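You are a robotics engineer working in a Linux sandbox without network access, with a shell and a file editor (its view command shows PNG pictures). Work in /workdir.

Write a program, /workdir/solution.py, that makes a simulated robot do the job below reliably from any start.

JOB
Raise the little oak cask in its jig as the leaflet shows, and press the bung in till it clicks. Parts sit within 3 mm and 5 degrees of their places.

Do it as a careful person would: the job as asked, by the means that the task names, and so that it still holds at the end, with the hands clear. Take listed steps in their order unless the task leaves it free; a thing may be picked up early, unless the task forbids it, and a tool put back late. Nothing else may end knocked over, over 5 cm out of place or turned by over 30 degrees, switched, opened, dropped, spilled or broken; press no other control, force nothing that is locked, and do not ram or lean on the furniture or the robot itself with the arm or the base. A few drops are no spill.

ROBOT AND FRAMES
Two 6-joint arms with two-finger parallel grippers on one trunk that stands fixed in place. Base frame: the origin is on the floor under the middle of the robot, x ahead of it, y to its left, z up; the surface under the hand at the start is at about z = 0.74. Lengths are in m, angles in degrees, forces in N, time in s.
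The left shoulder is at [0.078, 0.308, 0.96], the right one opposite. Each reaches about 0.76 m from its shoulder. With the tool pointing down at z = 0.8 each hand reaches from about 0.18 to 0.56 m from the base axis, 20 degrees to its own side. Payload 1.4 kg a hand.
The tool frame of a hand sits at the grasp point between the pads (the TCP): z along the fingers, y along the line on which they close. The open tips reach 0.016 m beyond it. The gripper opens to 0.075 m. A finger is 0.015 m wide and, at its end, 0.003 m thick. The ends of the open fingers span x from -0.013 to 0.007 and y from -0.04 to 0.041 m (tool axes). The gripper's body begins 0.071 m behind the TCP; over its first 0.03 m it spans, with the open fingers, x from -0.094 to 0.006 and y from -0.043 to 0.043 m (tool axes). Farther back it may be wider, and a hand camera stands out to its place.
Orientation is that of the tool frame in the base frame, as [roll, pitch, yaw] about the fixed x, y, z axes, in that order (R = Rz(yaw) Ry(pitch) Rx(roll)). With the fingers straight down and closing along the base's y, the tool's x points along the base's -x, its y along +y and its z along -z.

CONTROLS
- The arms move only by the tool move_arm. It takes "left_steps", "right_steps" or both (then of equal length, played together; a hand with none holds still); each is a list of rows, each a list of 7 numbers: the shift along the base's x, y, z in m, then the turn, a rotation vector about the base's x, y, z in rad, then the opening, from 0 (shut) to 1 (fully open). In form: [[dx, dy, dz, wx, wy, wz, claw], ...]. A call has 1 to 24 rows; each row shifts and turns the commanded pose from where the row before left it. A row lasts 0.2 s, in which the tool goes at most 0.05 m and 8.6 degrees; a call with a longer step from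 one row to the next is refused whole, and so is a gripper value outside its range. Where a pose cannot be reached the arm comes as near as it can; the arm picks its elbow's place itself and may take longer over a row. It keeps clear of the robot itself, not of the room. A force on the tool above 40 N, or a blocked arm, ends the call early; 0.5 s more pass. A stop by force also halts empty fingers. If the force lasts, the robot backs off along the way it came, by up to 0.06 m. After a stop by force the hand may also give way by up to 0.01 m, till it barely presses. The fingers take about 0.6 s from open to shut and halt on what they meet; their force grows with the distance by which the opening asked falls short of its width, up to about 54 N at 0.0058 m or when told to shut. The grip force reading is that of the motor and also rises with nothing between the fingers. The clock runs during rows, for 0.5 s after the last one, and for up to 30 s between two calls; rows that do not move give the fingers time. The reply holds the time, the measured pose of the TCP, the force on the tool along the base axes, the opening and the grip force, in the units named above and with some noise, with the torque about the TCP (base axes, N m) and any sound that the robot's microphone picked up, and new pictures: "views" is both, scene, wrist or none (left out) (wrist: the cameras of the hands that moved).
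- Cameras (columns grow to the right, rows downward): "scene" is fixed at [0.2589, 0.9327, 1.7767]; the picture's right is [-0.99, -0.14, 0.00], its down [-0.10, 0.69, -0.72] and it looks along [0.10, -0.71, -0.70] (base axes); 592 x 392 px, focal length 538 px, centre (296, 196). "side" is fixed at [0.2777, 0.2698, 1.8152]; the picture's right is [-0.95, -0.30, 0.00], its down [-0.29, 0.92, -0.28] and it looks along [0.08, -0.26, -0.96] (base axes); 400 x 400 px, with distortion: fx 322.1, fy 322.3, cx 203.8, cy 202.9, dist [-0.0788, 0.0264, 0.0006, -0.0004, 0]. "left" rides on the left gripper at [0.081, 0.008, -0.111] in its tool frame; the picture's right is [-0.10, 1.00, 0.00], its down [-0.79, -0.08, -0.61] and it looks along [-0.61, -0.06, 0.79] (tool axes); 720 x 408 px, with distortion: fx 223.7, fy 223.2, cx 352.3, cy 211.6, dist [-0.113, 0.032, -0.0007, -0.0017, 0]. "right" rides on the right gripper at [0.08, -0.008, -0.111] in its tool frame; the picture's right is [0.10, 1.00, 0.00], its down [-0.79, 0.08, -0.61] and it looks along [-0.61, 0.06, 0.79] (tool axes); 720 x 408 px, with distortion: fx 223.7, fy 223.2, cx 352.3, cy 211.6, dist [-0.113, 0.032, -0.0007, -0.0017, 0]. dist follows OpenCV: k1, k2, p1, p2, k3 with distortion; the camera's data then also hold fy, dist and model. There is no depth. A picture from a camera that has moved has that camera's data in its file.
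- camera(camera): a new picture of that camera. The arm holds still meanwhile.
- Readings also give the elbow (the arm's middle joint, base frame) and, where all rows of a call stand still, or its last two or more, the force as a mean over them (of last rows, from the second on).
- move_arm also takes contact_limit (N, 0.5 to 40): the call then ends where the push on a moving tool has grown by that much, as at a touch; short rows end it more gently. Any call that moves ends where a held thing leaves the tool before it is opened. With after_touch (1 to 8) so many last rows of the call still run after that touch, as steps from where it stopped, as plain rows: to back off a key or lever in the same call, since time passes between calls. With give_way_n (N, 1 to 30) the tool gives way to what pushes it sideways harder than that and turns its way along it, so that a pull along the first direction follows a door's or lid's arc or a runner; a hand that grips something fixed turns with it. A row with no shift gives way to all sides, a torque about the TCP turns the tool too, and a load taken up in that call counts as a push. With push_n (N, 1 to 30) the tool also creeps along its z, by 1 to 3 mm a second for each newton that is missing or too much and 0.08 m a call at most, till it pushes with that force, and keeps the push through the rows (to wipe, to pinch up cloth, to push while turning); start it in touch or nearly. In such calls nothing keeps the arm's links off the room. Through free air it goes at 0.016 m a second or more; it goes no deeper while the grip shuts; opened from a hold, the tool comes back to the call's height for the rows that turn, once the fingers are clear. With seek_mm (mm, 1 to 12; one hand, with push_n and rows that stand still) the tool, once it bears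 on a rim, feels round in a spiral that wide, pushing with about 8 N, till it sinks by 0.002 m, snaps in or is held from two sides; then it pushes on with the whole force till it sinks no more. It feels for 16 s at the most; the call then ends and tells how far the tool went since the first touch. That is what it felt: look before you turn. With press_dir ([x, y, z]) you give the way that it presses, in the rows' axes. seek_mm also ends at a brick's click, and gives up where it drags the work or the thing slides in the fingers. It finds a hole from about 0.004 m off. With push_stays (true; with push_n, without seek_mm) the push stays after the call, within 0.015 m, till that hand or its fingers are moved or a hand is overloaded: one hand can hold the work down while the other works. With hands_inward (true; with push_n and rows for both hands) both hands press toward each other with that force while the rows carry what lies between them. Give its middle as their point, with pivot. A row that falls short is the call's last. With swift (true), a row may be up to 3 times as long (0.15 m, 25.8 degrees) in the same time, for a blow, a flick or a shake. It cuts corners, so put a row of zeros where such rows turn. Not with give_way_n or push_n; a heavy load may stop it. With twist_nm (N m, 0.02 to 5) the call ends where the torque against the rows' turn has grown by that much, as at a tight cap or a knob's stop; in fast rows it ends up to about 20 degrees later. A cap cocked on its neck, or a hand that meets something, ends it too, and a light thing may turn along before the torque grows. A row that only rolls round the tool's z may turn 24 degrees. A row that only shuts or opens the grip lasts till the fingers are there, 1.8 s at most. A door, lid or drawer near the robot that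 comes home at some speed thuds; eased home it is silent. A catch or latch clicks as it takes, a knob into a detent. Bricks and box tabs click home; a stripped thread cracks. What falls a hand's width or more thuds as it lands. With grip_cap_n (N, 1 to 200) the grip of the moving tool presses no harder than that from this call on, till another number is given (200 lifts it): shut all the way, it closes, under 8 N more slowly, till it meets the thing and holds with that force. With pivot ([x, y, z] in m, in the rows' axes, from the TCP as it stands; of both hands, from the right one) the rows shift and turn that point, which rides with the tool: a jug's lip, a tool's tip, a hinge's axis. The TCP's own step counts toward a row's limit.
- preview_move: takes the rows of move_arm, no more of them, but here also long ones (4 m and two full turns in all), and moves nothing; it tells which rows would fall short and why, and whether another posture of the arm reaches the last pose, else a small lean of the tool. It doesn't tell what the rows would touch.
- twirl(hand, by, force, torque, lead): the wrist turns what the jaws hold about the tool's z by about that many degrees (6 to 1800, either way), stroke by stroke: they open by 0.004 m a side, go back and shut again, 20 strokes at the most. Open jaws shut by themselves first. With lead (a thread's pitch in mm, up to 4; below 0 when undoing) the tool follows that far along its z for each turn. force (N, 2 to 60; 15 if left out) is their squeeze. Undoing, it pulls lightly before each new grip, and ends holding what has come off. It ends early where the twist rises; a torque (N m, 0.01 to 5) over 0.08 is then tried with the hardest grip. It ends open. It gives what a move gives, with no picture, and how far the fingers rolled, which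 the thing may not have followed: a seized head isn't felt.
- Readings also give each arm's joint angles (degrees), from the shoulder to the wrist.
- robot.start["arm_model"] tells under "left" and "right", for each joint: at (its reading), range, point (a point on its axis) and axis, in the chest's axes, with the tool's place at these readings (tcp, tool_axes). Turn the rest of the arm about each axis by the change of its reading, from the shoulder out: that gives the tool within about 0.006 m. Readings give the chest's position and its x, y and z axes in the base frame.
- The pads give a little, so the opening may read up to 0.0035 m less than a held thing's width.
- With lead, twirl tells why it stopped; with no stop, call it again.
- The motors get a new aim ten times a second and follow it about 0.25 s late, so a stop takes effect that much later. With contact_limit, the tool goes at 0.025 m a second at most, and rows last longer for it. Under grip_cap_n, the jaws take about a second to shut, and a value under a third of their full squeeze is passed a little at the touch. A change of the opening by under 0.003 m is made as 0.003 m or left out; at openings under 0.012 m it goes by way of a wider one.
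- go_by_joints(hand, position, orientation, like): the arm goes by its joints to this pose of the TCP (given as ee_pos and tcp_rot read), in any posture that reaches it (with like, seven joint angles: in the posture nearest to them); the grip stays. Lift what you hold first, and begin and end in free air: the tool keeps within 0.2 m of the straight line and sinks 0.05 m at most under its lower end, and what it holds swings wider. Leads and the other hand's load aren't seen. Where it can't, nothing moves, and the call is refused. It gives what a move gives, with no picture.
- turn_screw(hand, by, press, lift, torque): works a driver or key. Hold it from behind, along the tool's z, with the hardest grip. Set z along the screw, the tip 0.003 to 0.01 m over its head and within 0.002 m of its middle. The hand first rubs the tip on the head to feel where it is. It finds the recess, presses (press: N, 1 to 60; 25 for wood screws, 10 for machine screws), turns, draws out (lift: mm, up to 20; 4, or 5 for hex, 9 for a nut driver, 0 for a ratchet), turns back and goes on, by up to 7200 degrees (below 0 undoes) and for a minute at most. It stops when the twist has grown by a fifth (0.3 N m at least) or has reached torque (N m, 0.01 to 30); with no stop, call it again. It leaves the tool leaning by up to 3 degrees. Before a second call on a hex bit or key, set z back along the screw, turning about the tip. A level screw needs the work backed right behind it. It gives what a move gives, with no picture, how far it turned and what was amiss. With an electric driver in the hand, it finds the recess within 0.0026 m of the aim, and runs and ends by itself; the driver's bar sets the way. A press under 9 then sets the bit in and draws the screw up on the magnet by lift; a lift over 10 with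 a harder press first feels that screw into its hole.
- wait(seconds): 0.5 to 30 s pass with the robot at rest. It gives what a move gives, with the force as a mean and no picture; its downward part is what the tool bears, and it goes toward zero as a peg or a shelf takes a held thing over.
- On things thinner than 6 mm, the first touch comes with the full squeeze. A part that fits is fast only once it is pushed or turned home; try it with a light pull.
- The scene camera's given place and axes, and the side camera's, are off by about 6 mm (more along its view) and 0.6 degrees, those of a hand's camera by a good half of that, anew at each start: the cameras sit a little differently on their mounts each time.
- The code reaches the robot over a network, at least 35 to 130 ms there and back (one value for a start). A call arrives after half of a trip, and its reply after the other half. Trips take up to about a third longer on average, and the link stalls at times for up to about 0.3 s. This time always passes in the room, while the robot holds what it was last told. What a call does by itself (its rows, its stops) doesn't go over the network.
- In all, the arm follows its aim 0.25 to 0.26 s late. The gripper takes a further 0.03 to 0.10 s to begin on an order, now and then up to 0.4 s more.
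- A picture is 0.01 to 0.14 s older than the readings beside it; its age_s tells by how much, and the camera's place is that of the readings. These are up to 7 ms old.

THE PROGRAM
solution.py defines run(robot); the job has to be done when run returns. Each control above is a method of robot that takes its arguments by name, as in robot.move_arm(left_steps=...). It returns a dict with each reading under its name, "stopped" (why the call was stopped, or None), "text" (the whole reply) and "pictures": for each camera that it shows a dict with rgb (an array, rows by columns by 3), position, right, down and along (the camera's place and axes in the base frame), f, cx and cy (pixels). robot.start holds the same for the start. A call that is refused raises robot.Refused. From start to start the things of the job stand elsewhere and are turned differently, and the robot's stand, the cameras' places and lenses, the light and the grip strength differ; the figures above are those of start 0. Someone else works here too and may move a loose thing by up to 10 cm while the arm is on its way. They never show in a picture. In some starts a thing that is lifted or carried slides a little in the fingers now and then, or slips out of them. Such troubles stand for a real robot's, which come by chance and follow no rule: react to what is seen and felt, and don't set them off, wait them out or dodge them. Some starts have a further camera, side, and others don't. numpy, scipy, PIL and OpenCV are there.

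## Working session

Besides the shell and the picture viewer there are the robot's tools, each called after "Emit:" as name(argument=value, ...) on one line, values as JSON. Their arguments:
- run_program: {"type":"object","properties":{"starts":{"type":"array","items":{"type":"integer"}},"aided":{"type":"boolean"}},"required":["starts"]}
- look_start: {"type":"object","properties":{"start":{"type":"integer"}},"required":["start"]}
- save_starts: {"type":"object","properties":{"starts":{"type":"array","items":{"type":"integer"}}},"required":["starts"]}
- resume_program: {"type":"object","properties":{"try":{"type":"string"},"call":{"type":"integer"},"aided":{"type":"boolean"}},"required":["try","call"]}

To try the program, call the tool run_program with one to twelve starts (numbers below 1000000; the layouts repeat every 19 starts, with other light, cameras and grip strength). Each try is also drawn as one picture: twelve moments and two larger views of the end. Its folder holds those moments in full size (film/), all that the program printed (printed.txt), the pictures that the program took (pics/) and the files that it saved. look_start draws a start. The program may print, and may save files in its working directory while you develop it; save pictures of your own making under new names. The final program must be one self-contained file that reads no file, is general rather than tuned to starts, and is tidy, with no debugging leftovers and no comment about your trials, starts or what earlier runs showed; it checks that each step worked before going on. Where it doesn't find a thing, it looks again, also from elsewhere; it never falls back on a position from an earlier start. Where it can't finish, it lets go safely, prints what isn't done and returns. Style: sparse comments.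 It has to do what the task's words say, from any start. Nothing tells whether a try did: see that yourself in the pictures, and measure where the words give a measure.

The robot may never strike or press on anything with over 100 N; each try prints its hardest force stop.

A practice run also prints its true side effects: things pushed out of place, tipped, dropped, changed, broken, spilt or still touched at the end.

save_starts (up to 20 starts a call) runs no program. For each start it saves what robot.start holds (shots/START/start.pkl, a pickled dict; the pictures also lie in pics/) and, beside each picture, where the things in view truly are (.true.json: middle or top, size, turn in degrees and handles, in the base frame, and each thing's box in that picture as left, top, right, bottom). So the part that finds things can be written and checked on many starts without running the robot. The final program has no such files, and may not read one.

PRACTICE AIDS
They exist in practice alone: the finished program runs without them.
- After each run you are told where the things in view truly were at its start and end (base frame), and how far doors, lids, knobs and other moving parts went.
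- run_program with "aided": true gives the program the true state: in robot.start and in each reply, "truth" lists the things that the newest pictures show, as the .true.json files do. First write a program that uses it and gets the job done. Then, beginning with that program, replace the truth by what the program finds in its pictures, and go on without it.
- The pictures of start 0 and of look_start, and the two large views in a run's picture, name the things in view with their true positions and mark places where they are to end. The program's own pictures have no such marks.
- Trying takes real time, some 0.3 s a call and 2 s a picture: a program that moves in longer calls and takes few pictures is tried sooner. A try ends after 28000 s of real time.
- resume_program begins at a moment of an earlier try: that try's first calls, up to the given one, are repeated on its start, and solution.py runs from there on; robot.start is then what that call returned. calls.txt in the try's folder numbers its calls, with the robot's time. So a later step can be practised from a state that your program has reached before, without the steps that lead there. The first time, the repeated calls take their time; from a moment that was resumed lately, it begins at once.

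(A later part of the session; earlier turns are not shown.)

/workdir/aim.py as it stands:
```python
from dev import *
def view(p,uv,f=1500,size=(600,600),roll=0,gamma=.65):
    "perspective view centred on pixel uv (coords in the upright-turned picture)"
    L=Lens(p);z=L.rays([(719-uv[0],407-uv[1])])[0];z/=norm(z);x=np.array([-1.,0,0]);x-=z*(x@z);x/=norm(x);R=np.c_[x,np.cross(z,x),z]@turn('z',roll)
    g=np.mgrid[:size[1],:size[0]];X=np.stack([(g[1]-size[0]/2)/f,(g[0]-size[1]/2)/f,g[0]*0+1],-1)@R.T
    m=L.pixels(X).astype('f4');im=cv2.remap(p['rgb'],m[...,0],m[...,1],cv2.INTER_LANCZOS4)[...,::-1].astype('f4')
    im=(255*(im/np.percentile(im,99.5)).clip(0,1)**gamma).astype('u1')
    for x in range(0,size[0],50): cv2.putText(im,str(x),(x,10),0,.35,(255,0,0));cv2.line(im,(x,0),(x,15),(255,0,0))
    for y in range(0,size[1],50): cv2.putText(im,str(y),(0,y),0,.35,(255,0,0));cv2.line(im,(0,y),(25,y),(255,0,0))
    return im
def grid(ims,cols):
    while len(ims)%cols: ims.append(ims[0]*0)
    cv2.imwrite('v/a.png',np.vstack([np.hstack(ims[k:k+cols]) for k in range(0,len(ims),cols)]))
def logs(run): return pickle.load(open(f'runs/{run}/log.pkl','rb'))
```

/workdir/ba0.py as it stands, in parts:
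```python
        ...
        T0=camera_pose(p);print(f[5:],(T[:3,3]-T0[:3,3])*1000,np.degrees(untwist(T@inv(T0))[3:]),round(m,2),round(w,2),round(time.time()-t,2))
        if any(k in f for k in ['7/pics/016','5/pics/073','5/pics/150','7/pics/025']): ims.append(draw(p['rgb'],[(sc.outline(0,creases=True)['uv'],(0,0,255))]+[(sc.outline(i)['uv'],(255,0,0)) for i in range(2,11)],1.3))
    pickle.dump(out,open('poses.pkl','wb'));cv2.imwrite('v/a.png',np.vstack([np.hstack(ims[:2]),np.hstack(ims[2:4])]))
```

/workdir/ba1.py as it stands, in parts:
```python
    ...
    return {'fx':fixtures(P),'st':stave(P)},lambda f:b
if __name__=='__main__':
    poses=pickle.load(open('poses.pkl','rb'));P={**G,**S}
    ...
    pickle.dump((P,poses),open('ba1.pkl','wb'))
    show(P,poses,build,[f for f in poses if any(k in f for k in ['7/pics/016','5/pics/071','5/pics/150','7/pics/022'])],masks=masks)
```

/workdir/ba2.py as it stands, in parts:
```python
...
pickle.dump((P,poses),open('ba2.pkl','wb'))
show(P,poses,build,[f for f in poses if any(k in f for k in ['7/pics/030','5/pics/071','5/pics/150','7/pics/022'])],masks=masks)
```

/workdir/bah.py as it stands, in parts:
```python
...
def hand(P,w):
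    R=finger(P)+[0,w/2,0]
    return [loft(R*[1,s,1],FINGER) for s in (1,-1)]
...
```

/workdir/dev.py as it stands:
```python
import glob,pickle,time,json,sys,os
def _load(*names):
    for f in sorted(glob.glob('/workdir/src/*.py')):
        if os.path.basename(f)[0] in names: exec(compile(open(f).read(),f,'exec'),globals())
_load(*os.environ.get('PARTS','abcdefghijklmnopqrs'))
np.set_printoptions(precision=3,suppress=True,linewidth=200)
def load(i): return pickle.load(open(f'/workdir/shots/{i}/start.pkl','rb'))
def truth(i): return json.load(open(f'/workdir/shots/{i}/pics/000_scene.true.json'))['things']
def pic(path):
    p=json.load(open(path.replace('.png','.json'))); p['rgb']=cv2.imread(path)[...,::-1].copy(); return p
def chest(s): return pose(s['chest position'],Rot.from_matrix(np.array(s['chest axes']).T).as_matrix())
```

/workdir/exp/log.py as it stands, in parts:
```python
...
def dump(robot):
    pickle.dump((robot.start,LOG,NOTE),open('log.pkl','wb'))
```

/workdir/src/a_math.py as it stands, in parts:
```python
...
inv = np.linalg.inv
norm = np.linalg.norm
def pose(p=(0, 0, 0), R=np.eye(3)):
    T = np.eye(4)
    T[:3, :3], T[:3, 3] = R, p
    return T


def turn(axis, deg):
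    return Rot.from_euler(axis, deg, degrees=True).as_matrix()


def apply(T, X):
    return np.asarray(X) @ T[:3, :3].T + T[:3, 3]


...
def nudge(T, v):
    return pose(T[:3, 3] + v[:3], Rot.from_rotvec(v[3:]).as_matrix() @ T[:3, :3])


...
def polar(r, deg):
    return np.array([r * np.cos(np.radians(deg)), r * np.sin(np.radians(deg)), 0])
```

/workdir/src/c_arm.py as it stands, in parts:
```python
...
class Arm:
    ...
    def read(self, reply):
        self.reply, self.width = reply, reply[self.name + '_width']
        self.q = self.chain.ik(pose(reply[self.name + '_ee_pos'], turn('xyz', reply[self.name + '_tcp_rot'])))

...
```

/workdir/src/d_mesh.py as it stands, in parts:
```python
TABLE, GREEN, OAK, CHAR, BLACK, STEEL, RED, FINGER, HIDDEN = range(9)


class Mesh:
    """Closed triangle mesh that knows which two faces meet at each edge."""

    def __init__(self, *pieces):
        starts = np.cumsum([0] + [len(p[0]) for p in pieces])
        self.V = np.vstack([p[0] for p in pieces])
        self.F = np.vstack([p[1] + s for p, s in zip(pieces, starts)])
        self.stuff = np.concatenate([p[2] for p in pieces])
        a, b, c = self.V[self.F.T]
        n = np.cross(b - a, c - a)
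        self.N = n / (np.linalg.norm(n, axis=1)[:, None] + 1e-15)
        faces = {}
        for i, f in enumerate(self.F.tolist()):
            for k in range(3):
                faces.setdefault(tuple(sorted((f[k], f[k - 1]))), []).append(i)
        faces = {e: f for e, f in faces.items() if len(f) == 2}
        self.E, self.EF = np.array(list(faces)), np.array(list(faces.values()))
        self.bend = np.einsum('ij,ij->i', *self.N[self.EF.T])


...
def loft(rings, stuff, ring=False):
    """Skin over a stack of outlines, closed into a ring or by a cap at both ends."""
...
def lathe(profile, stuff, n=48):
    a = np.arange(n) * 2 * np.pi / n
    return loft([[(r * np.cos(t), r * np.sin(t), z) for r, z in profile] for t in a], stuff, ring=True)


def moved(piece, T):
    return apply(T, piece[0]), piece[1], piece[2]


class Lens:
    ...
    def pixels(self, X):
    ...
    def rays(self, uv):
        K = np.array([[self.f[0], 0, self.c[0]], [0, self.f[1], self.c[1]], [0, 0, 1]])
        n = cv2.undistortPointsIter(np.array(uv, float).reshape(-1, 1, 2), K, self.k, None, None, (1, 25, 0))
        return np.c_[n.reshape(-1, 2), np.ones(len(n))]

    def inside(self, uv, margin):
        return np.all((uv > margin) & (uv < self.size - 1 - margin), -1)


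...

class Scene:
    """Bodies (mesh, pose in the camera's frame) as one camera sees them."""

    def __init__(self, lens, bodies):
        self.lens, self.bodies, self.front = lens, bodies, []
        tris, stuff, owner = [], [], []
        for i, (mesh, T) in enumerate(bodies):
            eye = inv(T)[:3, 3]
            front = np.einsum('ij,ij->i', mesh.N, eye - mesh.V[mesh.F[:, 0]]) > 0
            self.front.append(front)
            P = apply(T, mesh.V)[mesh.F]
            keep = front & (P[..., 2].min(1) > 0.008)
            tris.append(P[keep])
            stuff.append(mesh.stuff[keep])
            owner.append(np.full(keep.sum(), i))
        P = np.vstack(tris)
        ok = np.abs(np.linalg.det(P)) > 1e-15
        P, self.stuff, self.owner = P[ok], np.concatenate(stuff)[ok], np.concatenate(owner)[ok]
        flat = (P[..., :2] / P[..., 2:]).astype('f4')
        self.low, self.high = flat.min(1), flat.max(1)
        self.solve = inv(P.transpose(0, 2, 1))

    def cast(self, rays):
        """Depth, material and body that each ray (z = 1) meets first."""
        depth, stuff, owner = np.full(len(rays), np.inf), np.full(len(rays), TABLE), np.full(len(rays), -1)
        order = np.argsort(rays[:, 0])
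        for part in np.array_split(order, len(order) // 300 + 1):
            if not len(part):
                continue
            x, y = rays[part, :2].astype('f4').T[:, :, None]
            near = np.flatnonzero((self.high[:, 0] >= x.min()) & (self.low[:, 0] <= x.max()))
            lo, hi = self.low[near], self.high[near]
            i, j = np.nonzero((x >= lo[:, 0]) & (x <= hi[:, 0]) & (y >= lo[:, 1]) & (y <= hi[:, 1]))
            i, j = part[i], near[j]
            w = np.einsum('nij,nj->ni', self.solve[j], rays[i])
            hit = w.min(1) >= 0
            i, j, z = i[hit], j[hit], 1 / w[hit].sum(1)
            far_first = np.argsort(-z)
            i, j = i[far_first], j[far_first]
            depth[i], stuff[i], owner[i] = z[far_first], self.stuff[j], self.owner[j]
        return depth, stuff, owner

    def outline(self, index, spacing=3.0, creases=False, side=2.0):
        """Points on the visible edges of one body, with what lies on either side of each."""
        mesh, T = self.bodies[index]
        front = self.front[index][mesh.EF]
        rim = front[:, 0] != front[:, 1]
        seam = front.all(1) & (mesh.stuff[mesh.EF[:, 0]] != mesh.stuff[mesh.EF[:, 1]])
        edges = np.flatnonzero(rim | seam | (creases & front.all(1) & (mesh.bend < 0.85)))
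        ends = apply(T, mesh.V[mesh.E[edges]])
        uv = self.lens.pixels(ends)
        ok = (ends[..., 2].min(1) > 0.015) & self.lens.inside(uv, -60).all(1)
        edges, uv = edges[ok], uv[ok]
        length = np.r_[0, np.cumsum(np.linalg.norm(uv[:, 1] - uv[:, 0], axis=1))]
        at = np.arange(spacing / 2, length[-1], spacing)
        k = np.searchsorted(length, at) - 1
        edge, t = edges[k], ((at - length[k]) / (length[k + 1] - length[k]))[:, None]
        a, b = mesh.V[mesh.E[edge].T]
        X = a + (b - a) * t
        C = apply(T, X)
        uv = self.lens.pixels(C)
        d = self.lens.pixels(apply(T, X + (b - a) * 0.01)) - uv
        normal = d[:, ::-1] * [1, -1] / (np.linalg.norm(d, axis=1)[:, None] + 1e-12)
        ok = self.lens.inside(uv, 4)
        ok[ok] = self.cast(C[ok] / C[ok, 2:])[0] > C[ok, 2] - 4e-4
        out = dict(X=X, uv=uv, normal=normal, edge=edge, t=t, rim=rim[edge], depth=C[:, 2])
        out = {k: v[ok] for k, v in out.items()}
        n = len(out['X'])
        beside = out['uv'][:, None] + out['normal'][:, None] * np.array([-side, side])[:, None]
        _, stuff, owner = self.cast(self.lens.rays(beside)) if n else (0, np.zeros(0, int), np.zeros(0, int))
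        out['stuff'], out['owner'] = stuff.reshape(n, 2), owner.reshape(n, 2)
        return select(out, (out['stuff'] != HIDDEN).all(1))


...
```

View /workdir/v/a.png

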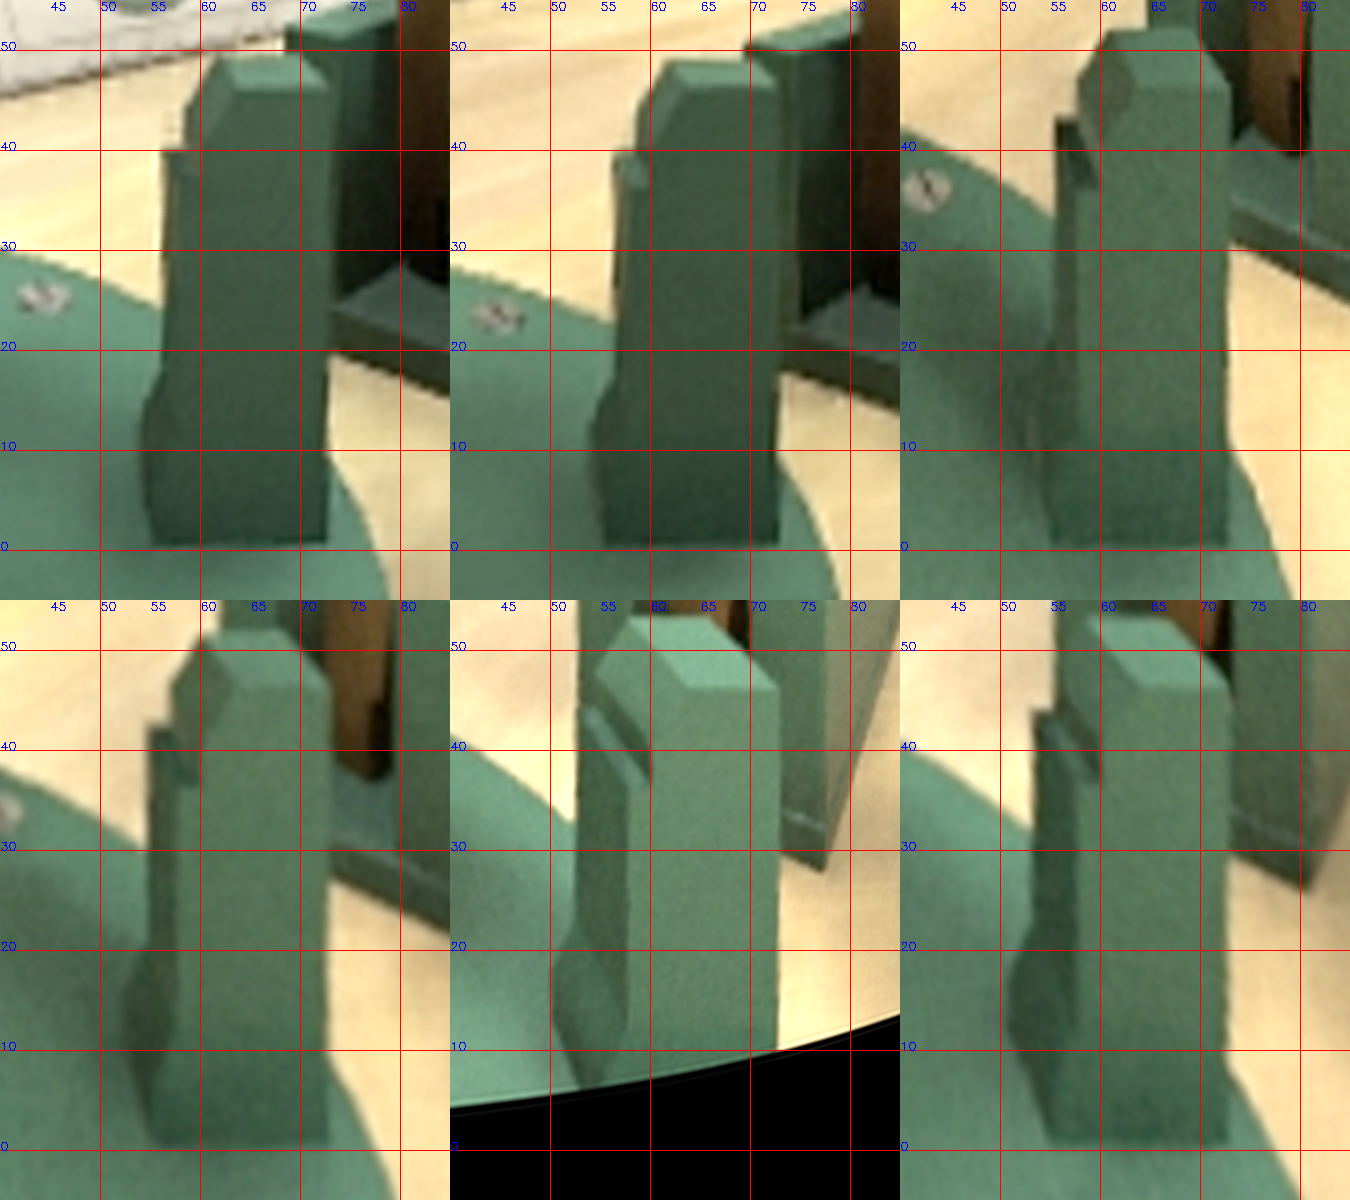

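```bash
cd /workdir && python3 - <<'E'
s=open('src/d_mesh.py').read()
s=s[:s.index('class Scene:')]+'''class Scene:
    """Meshes at their poses, as one camera sees them."""

    def __init__(self, lens, camera, placed):
        self.lens, self.camera, self.placed, self.front = lens, camera, [], []
        faces = []
        for i, (mesh, T) in enumerate(placed):
            C = inv(camera) @ T
            front = np.einsum('ij,ij->i', mesh.N, inv(C)[:3, 3] - mesh.V[mesh.F[:, 0]]) > 0
            P = apply(C, mesh.V)[mesh.F]
            keep = front & (P[..., 2].min(1) > 0.008) & (np.abs(np.linalg.det(P)) > 1e-15)
            faces.append((P[keep], mesh.stuff[keep], mesh.N[keep] @ T[2, :3], np.full(keep.sum(), i)))
            self.placed.append((mesh, C))
            self.front.append(front)
        P, stuff, up, owner = map(np.concatenate, zip(*faces))
        self.stuff, self.up, self.owner = np.r_[stuff, TABLE], np.r_[up, 1], np.r_[owner, -1]
        flat = (P[..., :2] / P[..., 2:]).astype('f4')
        self.low, self.high = flat.min(1), flat.max(1)
        self.solve = inv(P.transpose(0, 2, 1))

    def cast(self, rays):
        """Depth at which each ray (z = 1) first meets a face, and that face; -1 is the background."""
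        depth, face = np.full(len(rays), np.inf), np.full(len(rays), -1)
        order = np.argsort(rays[:, 0])
        for part in np.array_split(order, len(order) // 150 + 1) if len(order) else []:
            xy = rays[part, :2].astype('f4')
            near = np.flatnonzero(((self.high >= xy.min(0)) & (self.low <= xy.max(0))).all(1))
            (x, y), lo, hi = xy.T[:, :, None], self.low[near], self.high[near]
            i, j = np.nonzero((x >= lo[:, 0]) & (x <= hi[:, 0]) & (y >= lo[:, 1]) & (y <= hi[:, 1]))
            i, j = part[i], near[j]
            w = np.einsum('nij,nj->ni', self.solve[j], rays[i])
            hit = w.min(1) >= 0
            z = 1 / w[hit].sum(1)
            far_first = np.argsort(-z)
            i = i[hit][far_first]
            depth[i], face[i] = z[far_first], j[hit][far_first]
        return depth, face

    def outline(self, index, spacing=3.0):
        """Points on the visible edges of one mesh, with the step in colour to be expected across each."""
        mesh, C = self.placed[index]
        front = self.front[index][mesh.EF]
        edges = np.flatnonzero((front[:, 0] != front[:, 1]) | (front.all(1) & mesh.sharp))
        ends = apply(C, mesh.V[mesh.E[edges]])
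        uv = self.lens.pixels(ends)
        ok = (ends[..., 2].min(1) > 0.015) & self.lens.inside(uv, -80).all(1)
        edges, uv = edges[ok], uv[ok]
        length = np.r_[0, np.cumsum(norm(uv[:, 1] - uv[:, 0], axis=1))]
        at = np.arange(spacing / 2, length[-1], spacing)
        k = np.searchsorted(length, at) - 1
        edge, t = edges[k], ((at - length[k]) / (length[k + 1] - length[k]))[:, None]
        a, b = mesh.V[mesh.E[edge].T]
        X = a + (b - a) * t
        P = apply(C, X)
        uv = self.lens.pixels(P)
        d = self.lens.pixels(apply(C, X + (b - a) * 0.01)) - uv
        normal = d[:, ::-1] * [1, -1] / (norm(d, axis=1)[:, None] + 1e-12)
        ok = self.lens.inside(uv, 4)
        ok[ok] = self.cast(P[ok] / P[ok, 2:])[0] > P[ok, 2] - 4e-4
        out = select(dict(X=X, uv=uv, normal=normal, edge=edge, t=t), ok)
        beside = out['uv'][:, None] + out['normal'][:, None] * np.array([[-2.6], [-0.7], [0.7], [2.6]])
        face = self.cast(self.lens.rays(beside))[1].reshape(-1, 4)
        out['stuff'], out['up'] = self.stuff[face], self.up[face]
        colour = COLOUR[out['stuff']] + SHADE[out['stuff']][..., None] * (np.maximum(out['up'], -0.2)[..., None] - 1)
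        steps = np.diff(colour, axis=1) @ CONTRAST.T
        out['step'] = steps[:, 1]
        size = norm(steps, axis=2)
        out['lone'] = size[:, 1] > 1.2 * np.maximum(size[:, 0], size[:, 2])
        clear = size[:, 1] > 0.6 * np.maximum(size[:, 0], size[:, 2])
        return select(out, clear & (size[:, 1] > 0.7) & (out['stuff'] != HIDDEN).all(1))


def select(points, keep):
    return {k: v[keep] for k, v in points.items()}


def sample(image, uv):
    uv = uv.astype('f4')
    return cv2.remap(image, uv[..., 0], uv[..., 1], cv2.INTER_LINEAR, borderMode=cv2.BORDER_REPLICATE)


def likeness(seen, expected):
    """How well steps in colour match the expected ones, from 0 to 1."""
    size = norm(expected, axis=-1)
    along = (seen * expected).sum(-1) / size
    astray = np.sqrt(np.maximum((seen * seen).sum(-1) - along ** 2, 0))
    return np.clip((along - 0.6 * astray) / (0.6 * size), 0, 1)


class Picture:
    def __init__(self, pic):
        self.lens = Lens(pic)
        self.rgb = cv2.GaussianBlur(pic['rgb'].astype('f4'), (0, 0), 0.6)
        self.tone = np.log(self.rgb + 12) @ CONTRAST.T.astype('f4')

    def edges(self, points, reach):
        """Offset along each point's normal to the edge that suits it best, and how well it does."""
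        offsets = np.arange(-np.ceil(reach) - 2, np.ceil(reach) + 2.1, 0.5)
        n = points['normal'][:, None]
        uv = points['uv'][:, None] + n * offsets[:, None]
        rgb = sum(sample(self.rgb, uv + n[..., ::-1] * [s, -s]) for s in (-1, 0, 1)) / 3
        tone = np.log(rgb + 12) @ CONTRAST.T
        suits = likeness(tone[:, 8:] - tone[:, :-8], points['step'][:, None])
        slope = rgb[:, 2:] - rgb[:, :-2]
        step = rgb[:, 8:] - rgb[:, :-8]
        step = np.einsum('nki,ij->nkj', step, SHARP)
        step /= norm(step, axis=2, keepdims=True) + 1e-6
        a, b, c = ((slope[:, k:slope.shape[1] - 6 + k] * step).sum(2) for k in (2, 3, 4))
        merit = ((b >= a) & (b > c)) * suits * np.sqrt(np.maximum(b, 0)) * np.exp(-(offsets[4:-4] / reach) ** 2)
        k = np.arange(len(merit)), merit.argmax(1)
        fine = 0.25 * (a[k] - c[k]) / np.minimum(a[k] - 2 * b[k] + c[k], -1e-6)
        return offsets[4:-4][k[1]] + np.clip(fine, -0.5, 0.5), suits[k] * (merit[k] > 0)
'''
s=s.replace("self.bend = np.einsum('ij,ij->i', *self.N[self.EF.T])","self.sharp = (np.einsum('ij,ij->i', *self.N[self.EF.T]) < 0.85) | (np.ptp(self.stuff[self.EF], axis=1) > 0)")
s=s.replace("np.linalg.norm","norm")
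s=s.replace("""HIDDEN = range(9)
""","""HIDDEN = range(9)
# Log colour of each material against the table's, and how much darker its upright faces are.
COLOUR = np.array([(0, 0, 0), (-1.0, -0.5, -0.35), (-0.15, -0.35, -0.5), (-1.1, -1.1, -0.9), (-1.5, -1.4, -1.1),
                   (-0.35, -0.25, 0.1), (-0.25, -1.2, -0.9), (-1.1, -1.0, -0.7), (0, 0, 0)])
SHADE = np.array([0, 0.4, 0.4, 0.2, 0.2, 0.3, 0.3, 0.1, 0])
CONTRAST = np.array([(1, 1, 1), (8, -8, 0), (3, 3, -6)])
SHARP = np.eye(3)
""")
s=s.replace("""        K = np.array([[self.f[0], 0, self.c[0]], [0, self.f[1], self.c[1]], [0, 0, 1]])
        n = cv2.undistortPointsIter(np.array(uv, float).reshape(-1, 1, 2), K, self.k, None, None, (1, 25, 0))
        return np.c_[n.reshape(-1, 2), np.ones(len(n))]
""","""        uv = np.array(uv, float).reshape(-1, 1, 2)
        K = np.array([[self.f[0], 0, self.c[0]], [0, self.f[1], self.c[1]], [0, 0, 1]])
        n = cv2.undistortPointsIter(uv, K, self.k, None, None, (1, 25, 0)) if len(uv) else uv
        return np.c_[n.reshape(-1, 2), np.ones(len(n))]
""")
open('src/d_mesh.py','w').write(s)
E
cat > src/e_kit.py <<'E'
MM = 0.001
JIG_HEIGHT, LEDGE, STAVE_HEIGHT, RING, PITCH, RACK_FLOOR = np.array([15.5, 36, 140, 47, 56, 8]) * MM


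def round_thing(profile, stuff, n=48):
    return lathe(np.array(profile) * MM, stuff, n)


def prism(outline, ys, stuff):
    return loft([[(x * MM, y * MM, z * MM) for x, z in outline] for y in ys], stuff)


def jig_mesh():
    post = [(73, 0), (73, 46), (64, 46), (60, 40), (60, 36), (57.7, 36), (57.7, 12), (55, 6), (55, 0)]
    posts = [moved(prism(post, (-6, 6), GREEN), pose(R=turn('z', a))) for a in range(45, 360, 90)]
    plate = [(0.1, -3), (16, -3), (16, 0), (78, 0), (78, -15.5), (0.1, -15.5)]
    return Mesh(round_thing(plate, GREEN, 64), *posts)


def rack_mesh(count):
    half = count * 28 + 3.4
    channel = [(-18.8, 0), (18.8, 0), (18.8, 49), (9, 49), (9, 8), (-9, 8), (-9, 49), (-18.8, 49)]
    return Mesh(prism(channel, np.linspace(-half, half, 3 * count), GREEN))


def stave_mesh():
    """The origin is the middle of the foot; x points out of the cask."""
    levels = [(0, 50.8, 1.8), (13, 50.8, 0), (16, 50.8, 0), (16.05, 53.3, 0), (33, 55.3, 0), (49.5, 56.5, 0),
              (49.55, 58.3, 0), (70, 59.3, 0), (90.95, 58.3, 0), (91, 56.5, 0), (107, 55.3, 0), (123.95, 53.3, 0),
              (124, 50.8, 0), (140, 50.8, 0)]
    rings = []
    for z, outer, inset in levels:
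        arcs = [(r, a * (19.8 - np.degrees(inset / r))) for r, way in ((outer, 1), (42.7, -1))
                for a in way * np.linspace(-1, 1, 5)]
        rings.append([polar(r * MM, a) + (-RING, 0, z * MM) for r, a in arcs])
    return Mesh(loft(rings, [OAK] * 5 + [CHAR] * 4 + [OAK]))


def hoop_mesh(radius, height, stuff):
    return Mesh(round_thing([(radius - 2, 0), (radius, 0), (radius, height), (radius - 2, height)], stuff))


def hand_mesh(width):
    # Rows: height, back edge, front edge, inner face, outer face.
    levels = np.array([(16, -3.8, 7, 0.1, 2.7), (4, -13.8, 7.2, 0, 4.5), (-15, -30, 7.6, 0.8, 8.3),
                       (-35, -47.4, 8, 1.7, 16.4), (-57, -86, 8.4, 2.6, 24.9)]) * MM
    finger = np.array([[(a, i, z), (b, i, z), (b, o, z), (a, o, z)] for z, a, b, i, o in levels]) + (0, width / 2, 0)
    body = [[(x, y * (0.032 + max(width / 2, 0.025)), z) for x, y in [(-0.094, -1), (0.013, -1), (0.013, 1), (-0.094, 1)]]
            for z in (-0.13, -0.052)]
    return Mesh(loft(finger, FINGER), loft(finger * (1, -1, 1), FINGER), loft(body, HIDDEN))


MESH = {
    'jig': jig_mesh(),
    'stave': stave_mesh(),
    'small hoop': hoop_mesh(54, 16, BLACK),
    'large hoop': hoop_mesh(59, 14, STEEL),
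    'bottom': Mesh(round_thing([(0.1, 0), (14, 0), (14, 6), (42, 6), (42, 18), (40, 20), (0.1, 20)], OAK),
                   prism([(-8, 20), (8, 20), (8, 34), (-8, 34)], (-32, 32), OAK)),
    'head': Mesh(round_thing([(10, 0), (40, 0), (42, 7), (52.5, 7), (52.5, 15), (20, 15), (20, 29), (12, 29)], OAK)),
    'bung': Mesh(round_thing([(0.1, 0), (9, 0), (11, 8), (11, 15), (14, 15), (14, 27), (13, 28), (0.1, 28)], RED, 24)),
}
E
cat > src/f_track.py <<'E'
def at_origin(p):
    """Turns a shift and turn about the point p into the same motion about the origin."""
    A = np.eye(6)
    A[:3, 3:] = np.cross(p, np.eye(3)).T
    return A


def both(R):
    return np.kron(np.eye(2), R)


def spread(shift_mm, turn_deg):
    return np.r_[np.broadcast_to(shift_mm, 3) * MM, np.radians(np.broadcast_to(turn_deg, 3))]


class Filter:
    """Everything that is estimated, as one vector with its covariance."""

    def __init__(self):
        self.x, self.P = np.zeros(0), np.zeros((0, 0))

    def add(self, sigma):
        n, k = len(self.x), len(sigma)
        self.x, self.P = np.pad(self.x, (0, k)), np.pad(self.P, (0, k))
        self.reset(slice(n, n + k), sigma)
        return slice(n, n + k)

    def reset(self, at, sigma):
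        self.x[at], self.P[at], self.P[:, at] = 0, 0, 0
        self.P[at, at] = np.diag(np.square(sigma))

    def loosen(self, at, sigma):
        self.P[at, at] += np.diag(np.square(sigma))

    def fade(self, at, keep, sigma):
        self.x[at] *= keep
        self.P[at] *= keep[:, None]
        self.P[:, at] *= keep
        self.loosen(at, sigma * np.sqrt(1 - keep ** 2))


class Thing:
    """A part or fixture. Its pose is kept in the room's frame, or in the tool's while it is held."""

    def __init__(self, est, kind, T, sigma, mesh=None):
        self.est, self.kind, self.mesh = est, kind, mesh or MESH[kind]
        self.rest, self.holder, self.at = T, None, est.add(sigma)
        self.seen, self.shown = 0.0, 0

    @property
    def local(self):
        return nudge(self.rest, self.est.x[self.at])

    @property
    def T(self):
        return self.holder.tool() @ self.local if self.holder else self.local

    def put(self, T, sigma, holder=None):
        self.rest, self.holder = inv(holder.tool()) @ T if holder else T, holder
        self.est.reset(self.at, sigma)

    def motion(self):
        J = self.holder.motion() if self.holder else np.zeros((6, len(self.est.x)))
        J[:, self.at] = at_origin(self.T[:3, 3]) @ both(self.holder.tool()[:3, :3] if self.holder else np.eye(3))
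        return J


class Fingers:
    kind = 'fingers'

    def __init__(self, hand):
        self.mesh, self.T, self.motion = hand_mesh(hand.width), hand.tool(), hand.motion


def pixel_gradient(lens, camera, points, T):
    """How far each edge point moves along its normal for a small motion of its body."""
    X = apply(T, points['X'])
    P = apply(inv(camera), X)
    uv = lens.pixels(P)
    G = np.stack([((lens.pixels(P + 1e-6 * e) - uv) * points['normal']).sum(1) for e in camera[:3, :3]], 1) / 1e-6
    return np.c_[G, np.cross(X, G)], ((uv - points['uv']) * points['normal']).sum(1)


def align(est, hand, picture, things, others=()):
    """Corrects the estimate so that the things' edges lie on the picture's; the others only hide them."""
    x0, P = est.x.copy(), est.P
    for limit in (16, 8, 4, 2.5, 2):
        bodies = list(things) + list(others)
        camera = hand.camera()
        scene = Scene(picture.lens, camera, [(b.mesh, b.T) for b in bodies])
        found, widest = [], 0
        for i, thing in enumerate(things):
            points = scene.outline(i)
            thing.points, thing.shown, thing.seen = points, len(points['X']), 0.0
            if thing.shown > 5:
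                J = thing.motion() - hand.camera_motion()
                G = pixel_gradient(picture.lens, camera, points, thing.T)[0]
                doubt = np.sqrt(np.percentile(np.einsum('ni,ij,nj->n', G, J @ P @ J.T, G), 80))
                reach = min(limit, 2 + 2.5 * doubt)
                offset, suits = picture.edges(points, reach)
                thing.seen = np.mean(np.minimum(2 * suits, 1) * (np.abs(offset) < 1.3))
                found.append((thing, J, G, offset, suits * np.where(points['lone'], 1, 0.3), reach))
        step, total = np.zeros(len(x0)), np.zeros_like(P)
        for scale in (0.7, 0.4, 0.3):
            total, pull = np.zeros_like(P), np.zeros(len(x0))
            for thing, J, G, offset, weight, reach in found:
                w = weight / (1 + ((offset - G @ (J @ step)) / (scale * reach)) ** 2) ** 2 / (0.5 + 0.15 * reach) ** 2
                A = at_origin(thing.T[:3, 3]) * spread(0.12, 0.1)
                H = G.T @ (G * w[:, None])
                soften = inv(np.eye(6) + H @ A @ A.T)
                total += J.T @ soften @ H @ J
                pull += J.T @ soften @ G.T @ (w * offset)
            step = np.linalg.solve(np.eye(len(x0)) + P @ total, P @ pull + x0 - est.x)
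        est.x = est.x + step
    after = np.linalg.solve(np.eye(len(x0)) + P @ total, P)
    est.P = (after + after.T) / 2
E
cat > calib.py <<'E'
# per-picture camera poses against the known fixtures (development only)
from aim import *
class Cam:
    def __init__(s,est,T,sig): s.est,s.T0,s.at=est,T,est.add(sig)
    def camera(s): return nudge(s.T0,s.est.x[s.at])
    def camera_motion(s):
        J=np.zeros((6,len(s.est.x)));J[:,s.at]=at_origin(s.camera()[:3,3]);return J
RACKS={5:rack_mesh(5),4:rack_mesh(4)};YS=[.092,.148,.204,.26,.316,-.192,-.248,-.304,-.36]
class Still:
    def __init__(s,mesh,T): s.mesh,s.T=mesh,T
def fixed(est):
    z=np.zeros(6)
    return [Thing(est,'jig',pose((.5405,-.05,.7555)),z),Thing(est,'rack',pose((.5094,.204,.74)),z,RACKS[5]),Thing(est,'rack',pose((.5094,-.276,.74)),z,RACKS[4])]+[Thing(est,'stave',pose((.5577-RING,y,.748),turn('z',180)),z) for y in YS]
def loose(est,tr,sig=spread([.5,.5,0],[0,0,1])):
    return [Thing(est,t['name'].replace('cask ',''),pose((*t['centre'][:2],.74),turn('z',t['yaw']+90)),sig) for t in tr if 'stave' not in t['name']]
def overlay(p,things,sc=1.3,crop=None):
    im=cv2.resize((255*(p['rgb'][...,::-1]/255)**.75).astype('u1'),None,fx=sc,fy=sc,interpolation=cv2.INTER_CUBIC);pc=Picture(p)
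    for t in things:
        if len(t.points['X']):
            d,s=pc.edges(t.points,2)
            for uv,ok in zip(t.points['uv'],(s>.3)&(abs(d)<1.3)): cv2.circle(im,tuple(np.round(((uv+.5)*sc-.5)*8).astype(int)),6,(255,0,0) if ok else (0,0,255),-1,16,3)
    im=im[::-1,::-1].copy()
    if crop: c=(np.array(crop)*sc).astype(int);im=im[c[1]:c[3],c[0]:c[2]].copy()
    return im
if __name__=='__main__':
    _,poses=pickle.load(open('ba2.pkl','rb'));_,MT=pickle.load(open('bah.pkl','rb'));ims=[];rows=[]
    for f,T in poses.items():
        s=7 if 'start7' in f else 5;h='left' if 'left' in f else 'right'
        if '004' in f[:9] and int(f[-13:-10])>22: continue
        est=Filter();cam=Cam(est,T,spread(2,.5));th=fixed(est)+loose(est,truth(s));p=pic(f);pc=Picture(p);t=time.time()
        align(est,cam,pc,th,[Still(hand_mesh(.075),T@inv(MT[f'{h}{s}']))])
        print(f[5:],est.x[:6]*[1e3,1e3,1e3,57,57,57],''.join('%d'%min(9,t.seen*10) if t.shown>20 else '.' for t in th),round(time.time()-t,2))
        if any(k in f for k in ['7/pics/016','5/pics/073','5/pics/150','7/pics/021']): ims.append(overlay(p,th))
        for t in th:
            o=t.points
            if t.seen>.4:
                o=select(o,(o['stuff'][:,0]==o['stuff'][:,1])&(o['stuff'][:,2]==o['stuff'][:,3])&(np.ptp(o['up'][:,:2],axis=1)<.3)&(np.ptp(o['up'][:,2:],axis=1)<.3))
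                if len(o['X']): v=np.log(sample(pc.rgb,o['uv'][:,None]+o['normal'][:,None]*np.array([[-2],[2]]))+12);rows.append((o['stuff'][:,1:3],o['up'][:,1:3],v[:,1]-v[:,0]))
    grid(ims,2);pickle.dump(rows,open('colour.pkl','wb'))
E
python3 calib.py
```

```text
004_start7/pics/013_right.png [ 0.506  0.205  0.127 -0.043  0.114 -0.012] 86.663228...9.8.8.. 0.43
004_start7/pics/015_right.png [ 0.219  0.069 -0.065 -0.007  0.091  0.004] 86.54333....9.7.7.. 0.46
004_start7/pics/016_right.png [-0.086  0.002 -0.078  0.024  0.029 -0.02 ] 7795...7....9.8.6.. 0.48
004_start7/pics/017_right.png [-0.061 -0.401 -0.186  0.081 -0.023  0.071] 77.7............... 0.25
004_start7/pics/018_right.png [-0.15   0.311  0.025 -0.012  0.022 -0.098] 89.6............... 0.12
004_start7/pics/020_right.png [ 0.174  0.11   0.013 -0.064  0.068  0.047] 8.5.....7556......9 0.25
004_start7/pics/021_right.png [ 0.577 -0.21   0.19   0.024  0.137  0.042] 9665....35567...769 0.56
004_start7/pics/022_right.png [ 0.917 -0.382 -0.312  0.05   0.079  0.157] 898.....4664....... 0.35
005_start5/pics/000_left.png [-0.611 -0.131  0.733  0.046  0.029  0.066] 98878...76..885.98. 0.38
005_start5/pics/000_right.png [-0.639  1.     6.819  0.779 -0.267  0.233] 10422224....2120332 0.39
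005_start5/pics/071_right.png [ 0.22  -0.186 -0.351  0.104 -0.012  0.094] 76.6...3........... 0.27
005_start5/pics/073_right.png [0.092 0.05  0.062 0.012 0.07  0.022] 86.8...6....9.7.9.. 0.31
005_start5/pics/074_right.png [ 0.117 -0.112 -0.12   0.037  0.043  0.023] 87.63342....9.7.... 0.26
005_start5/pics/075_right.png [ 0.343  0.198 -0.023 -0.033  0.138  0.01 ] 87.7........9.9.8.. 0.25
005_start5/pics/077_right.png [ 0.257  0.473  0.851 -0.071  0.098 -0.028] 9795765276768597899 0.51
005_start5/pics/147_left.png [-0.316  0.301 -0.828 -0.138 -0.08   0.038] 8.7.....8765.5.9..9 0.34
005_start5/pics/148_left.png [ 0.152  0.234 -0.382 -0.093 -0.041 -0.051] 8.5.....7..6......9 0.26
005_start5/pics/150_left.png [-0.4   -0.015 -0.282 -0.039 -0.13   0.061] 7972....8..6.6....9 0.42
005_start5/pics/151_left.png [ 0.289  0.077 -0.153 -0.063  0.093  0.023] 9.6.....7766.5....9 0.31
005_start5/pics/152_left.png [-0.733 -0.515  0.724  0.068  0.     0.084] 9895666576777769999 0.46
005_start7/pics/000_left.png [-0.161 -0.012  0.878  0.029  0.076  0.036] 9977....7...874.97. 0.32
005_start7/pics/000_right.png [-2.881 -2.943  7.249  0.907 -0.425  0.377] 114..223....2220552 0.31
005_start7/pics/071_right.png [ 0.187 -0.187 -0.169  0.103  0.046  0.053] 76.7...7....8.5.9.. 0.37
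005_start7/pics/073_right.png [-0.108 -0.01   0.05   0.009  0.056 -0.018] 8698...6....9.9.6.. 0.45
005_start7/pics/074_right.png [ 0.315 -0.011  0.061  0.008  0.108  0.016] 86.73533....8.7.7.. 0.42
005_start7/pics/075_right.png [-0.02  -0.094 -0.378  0.055  0.035 -0.013] 87.7........9.9.8.. 0.35
005_start7/pics/077_right.png [ 0.288  0.507  1.116 -0.073  0.108 -0.032] 9786765366769597899 0.55
005_start7/pics/147_left.png [ 0.204 -0.197 -0.108 -0.004  0.085  0.042] 8.7.....7665.7.9... 0.32
005_start7/pics/148_left.png [ 0.232  0.3   -0.305 -0.097  0.012 -0.075] 8.5.....76.5....... 0.3
005_start7/pics/149_left.png [ 0.154  0.166  0.095 -0.053  0.1   -0.026] 7970....8..8.5...8. 0.42
005_start7/pics/151_left.png [ 0.36   0.001 -0.148 -0.03   0.085 -0.008] 9.6.....6665...9... 0.28
005_start7/pics/152_left.png [-1.552 -0.462 -0.347  0.034 -0.173  0.088] 987666656566777998. 0.59
```

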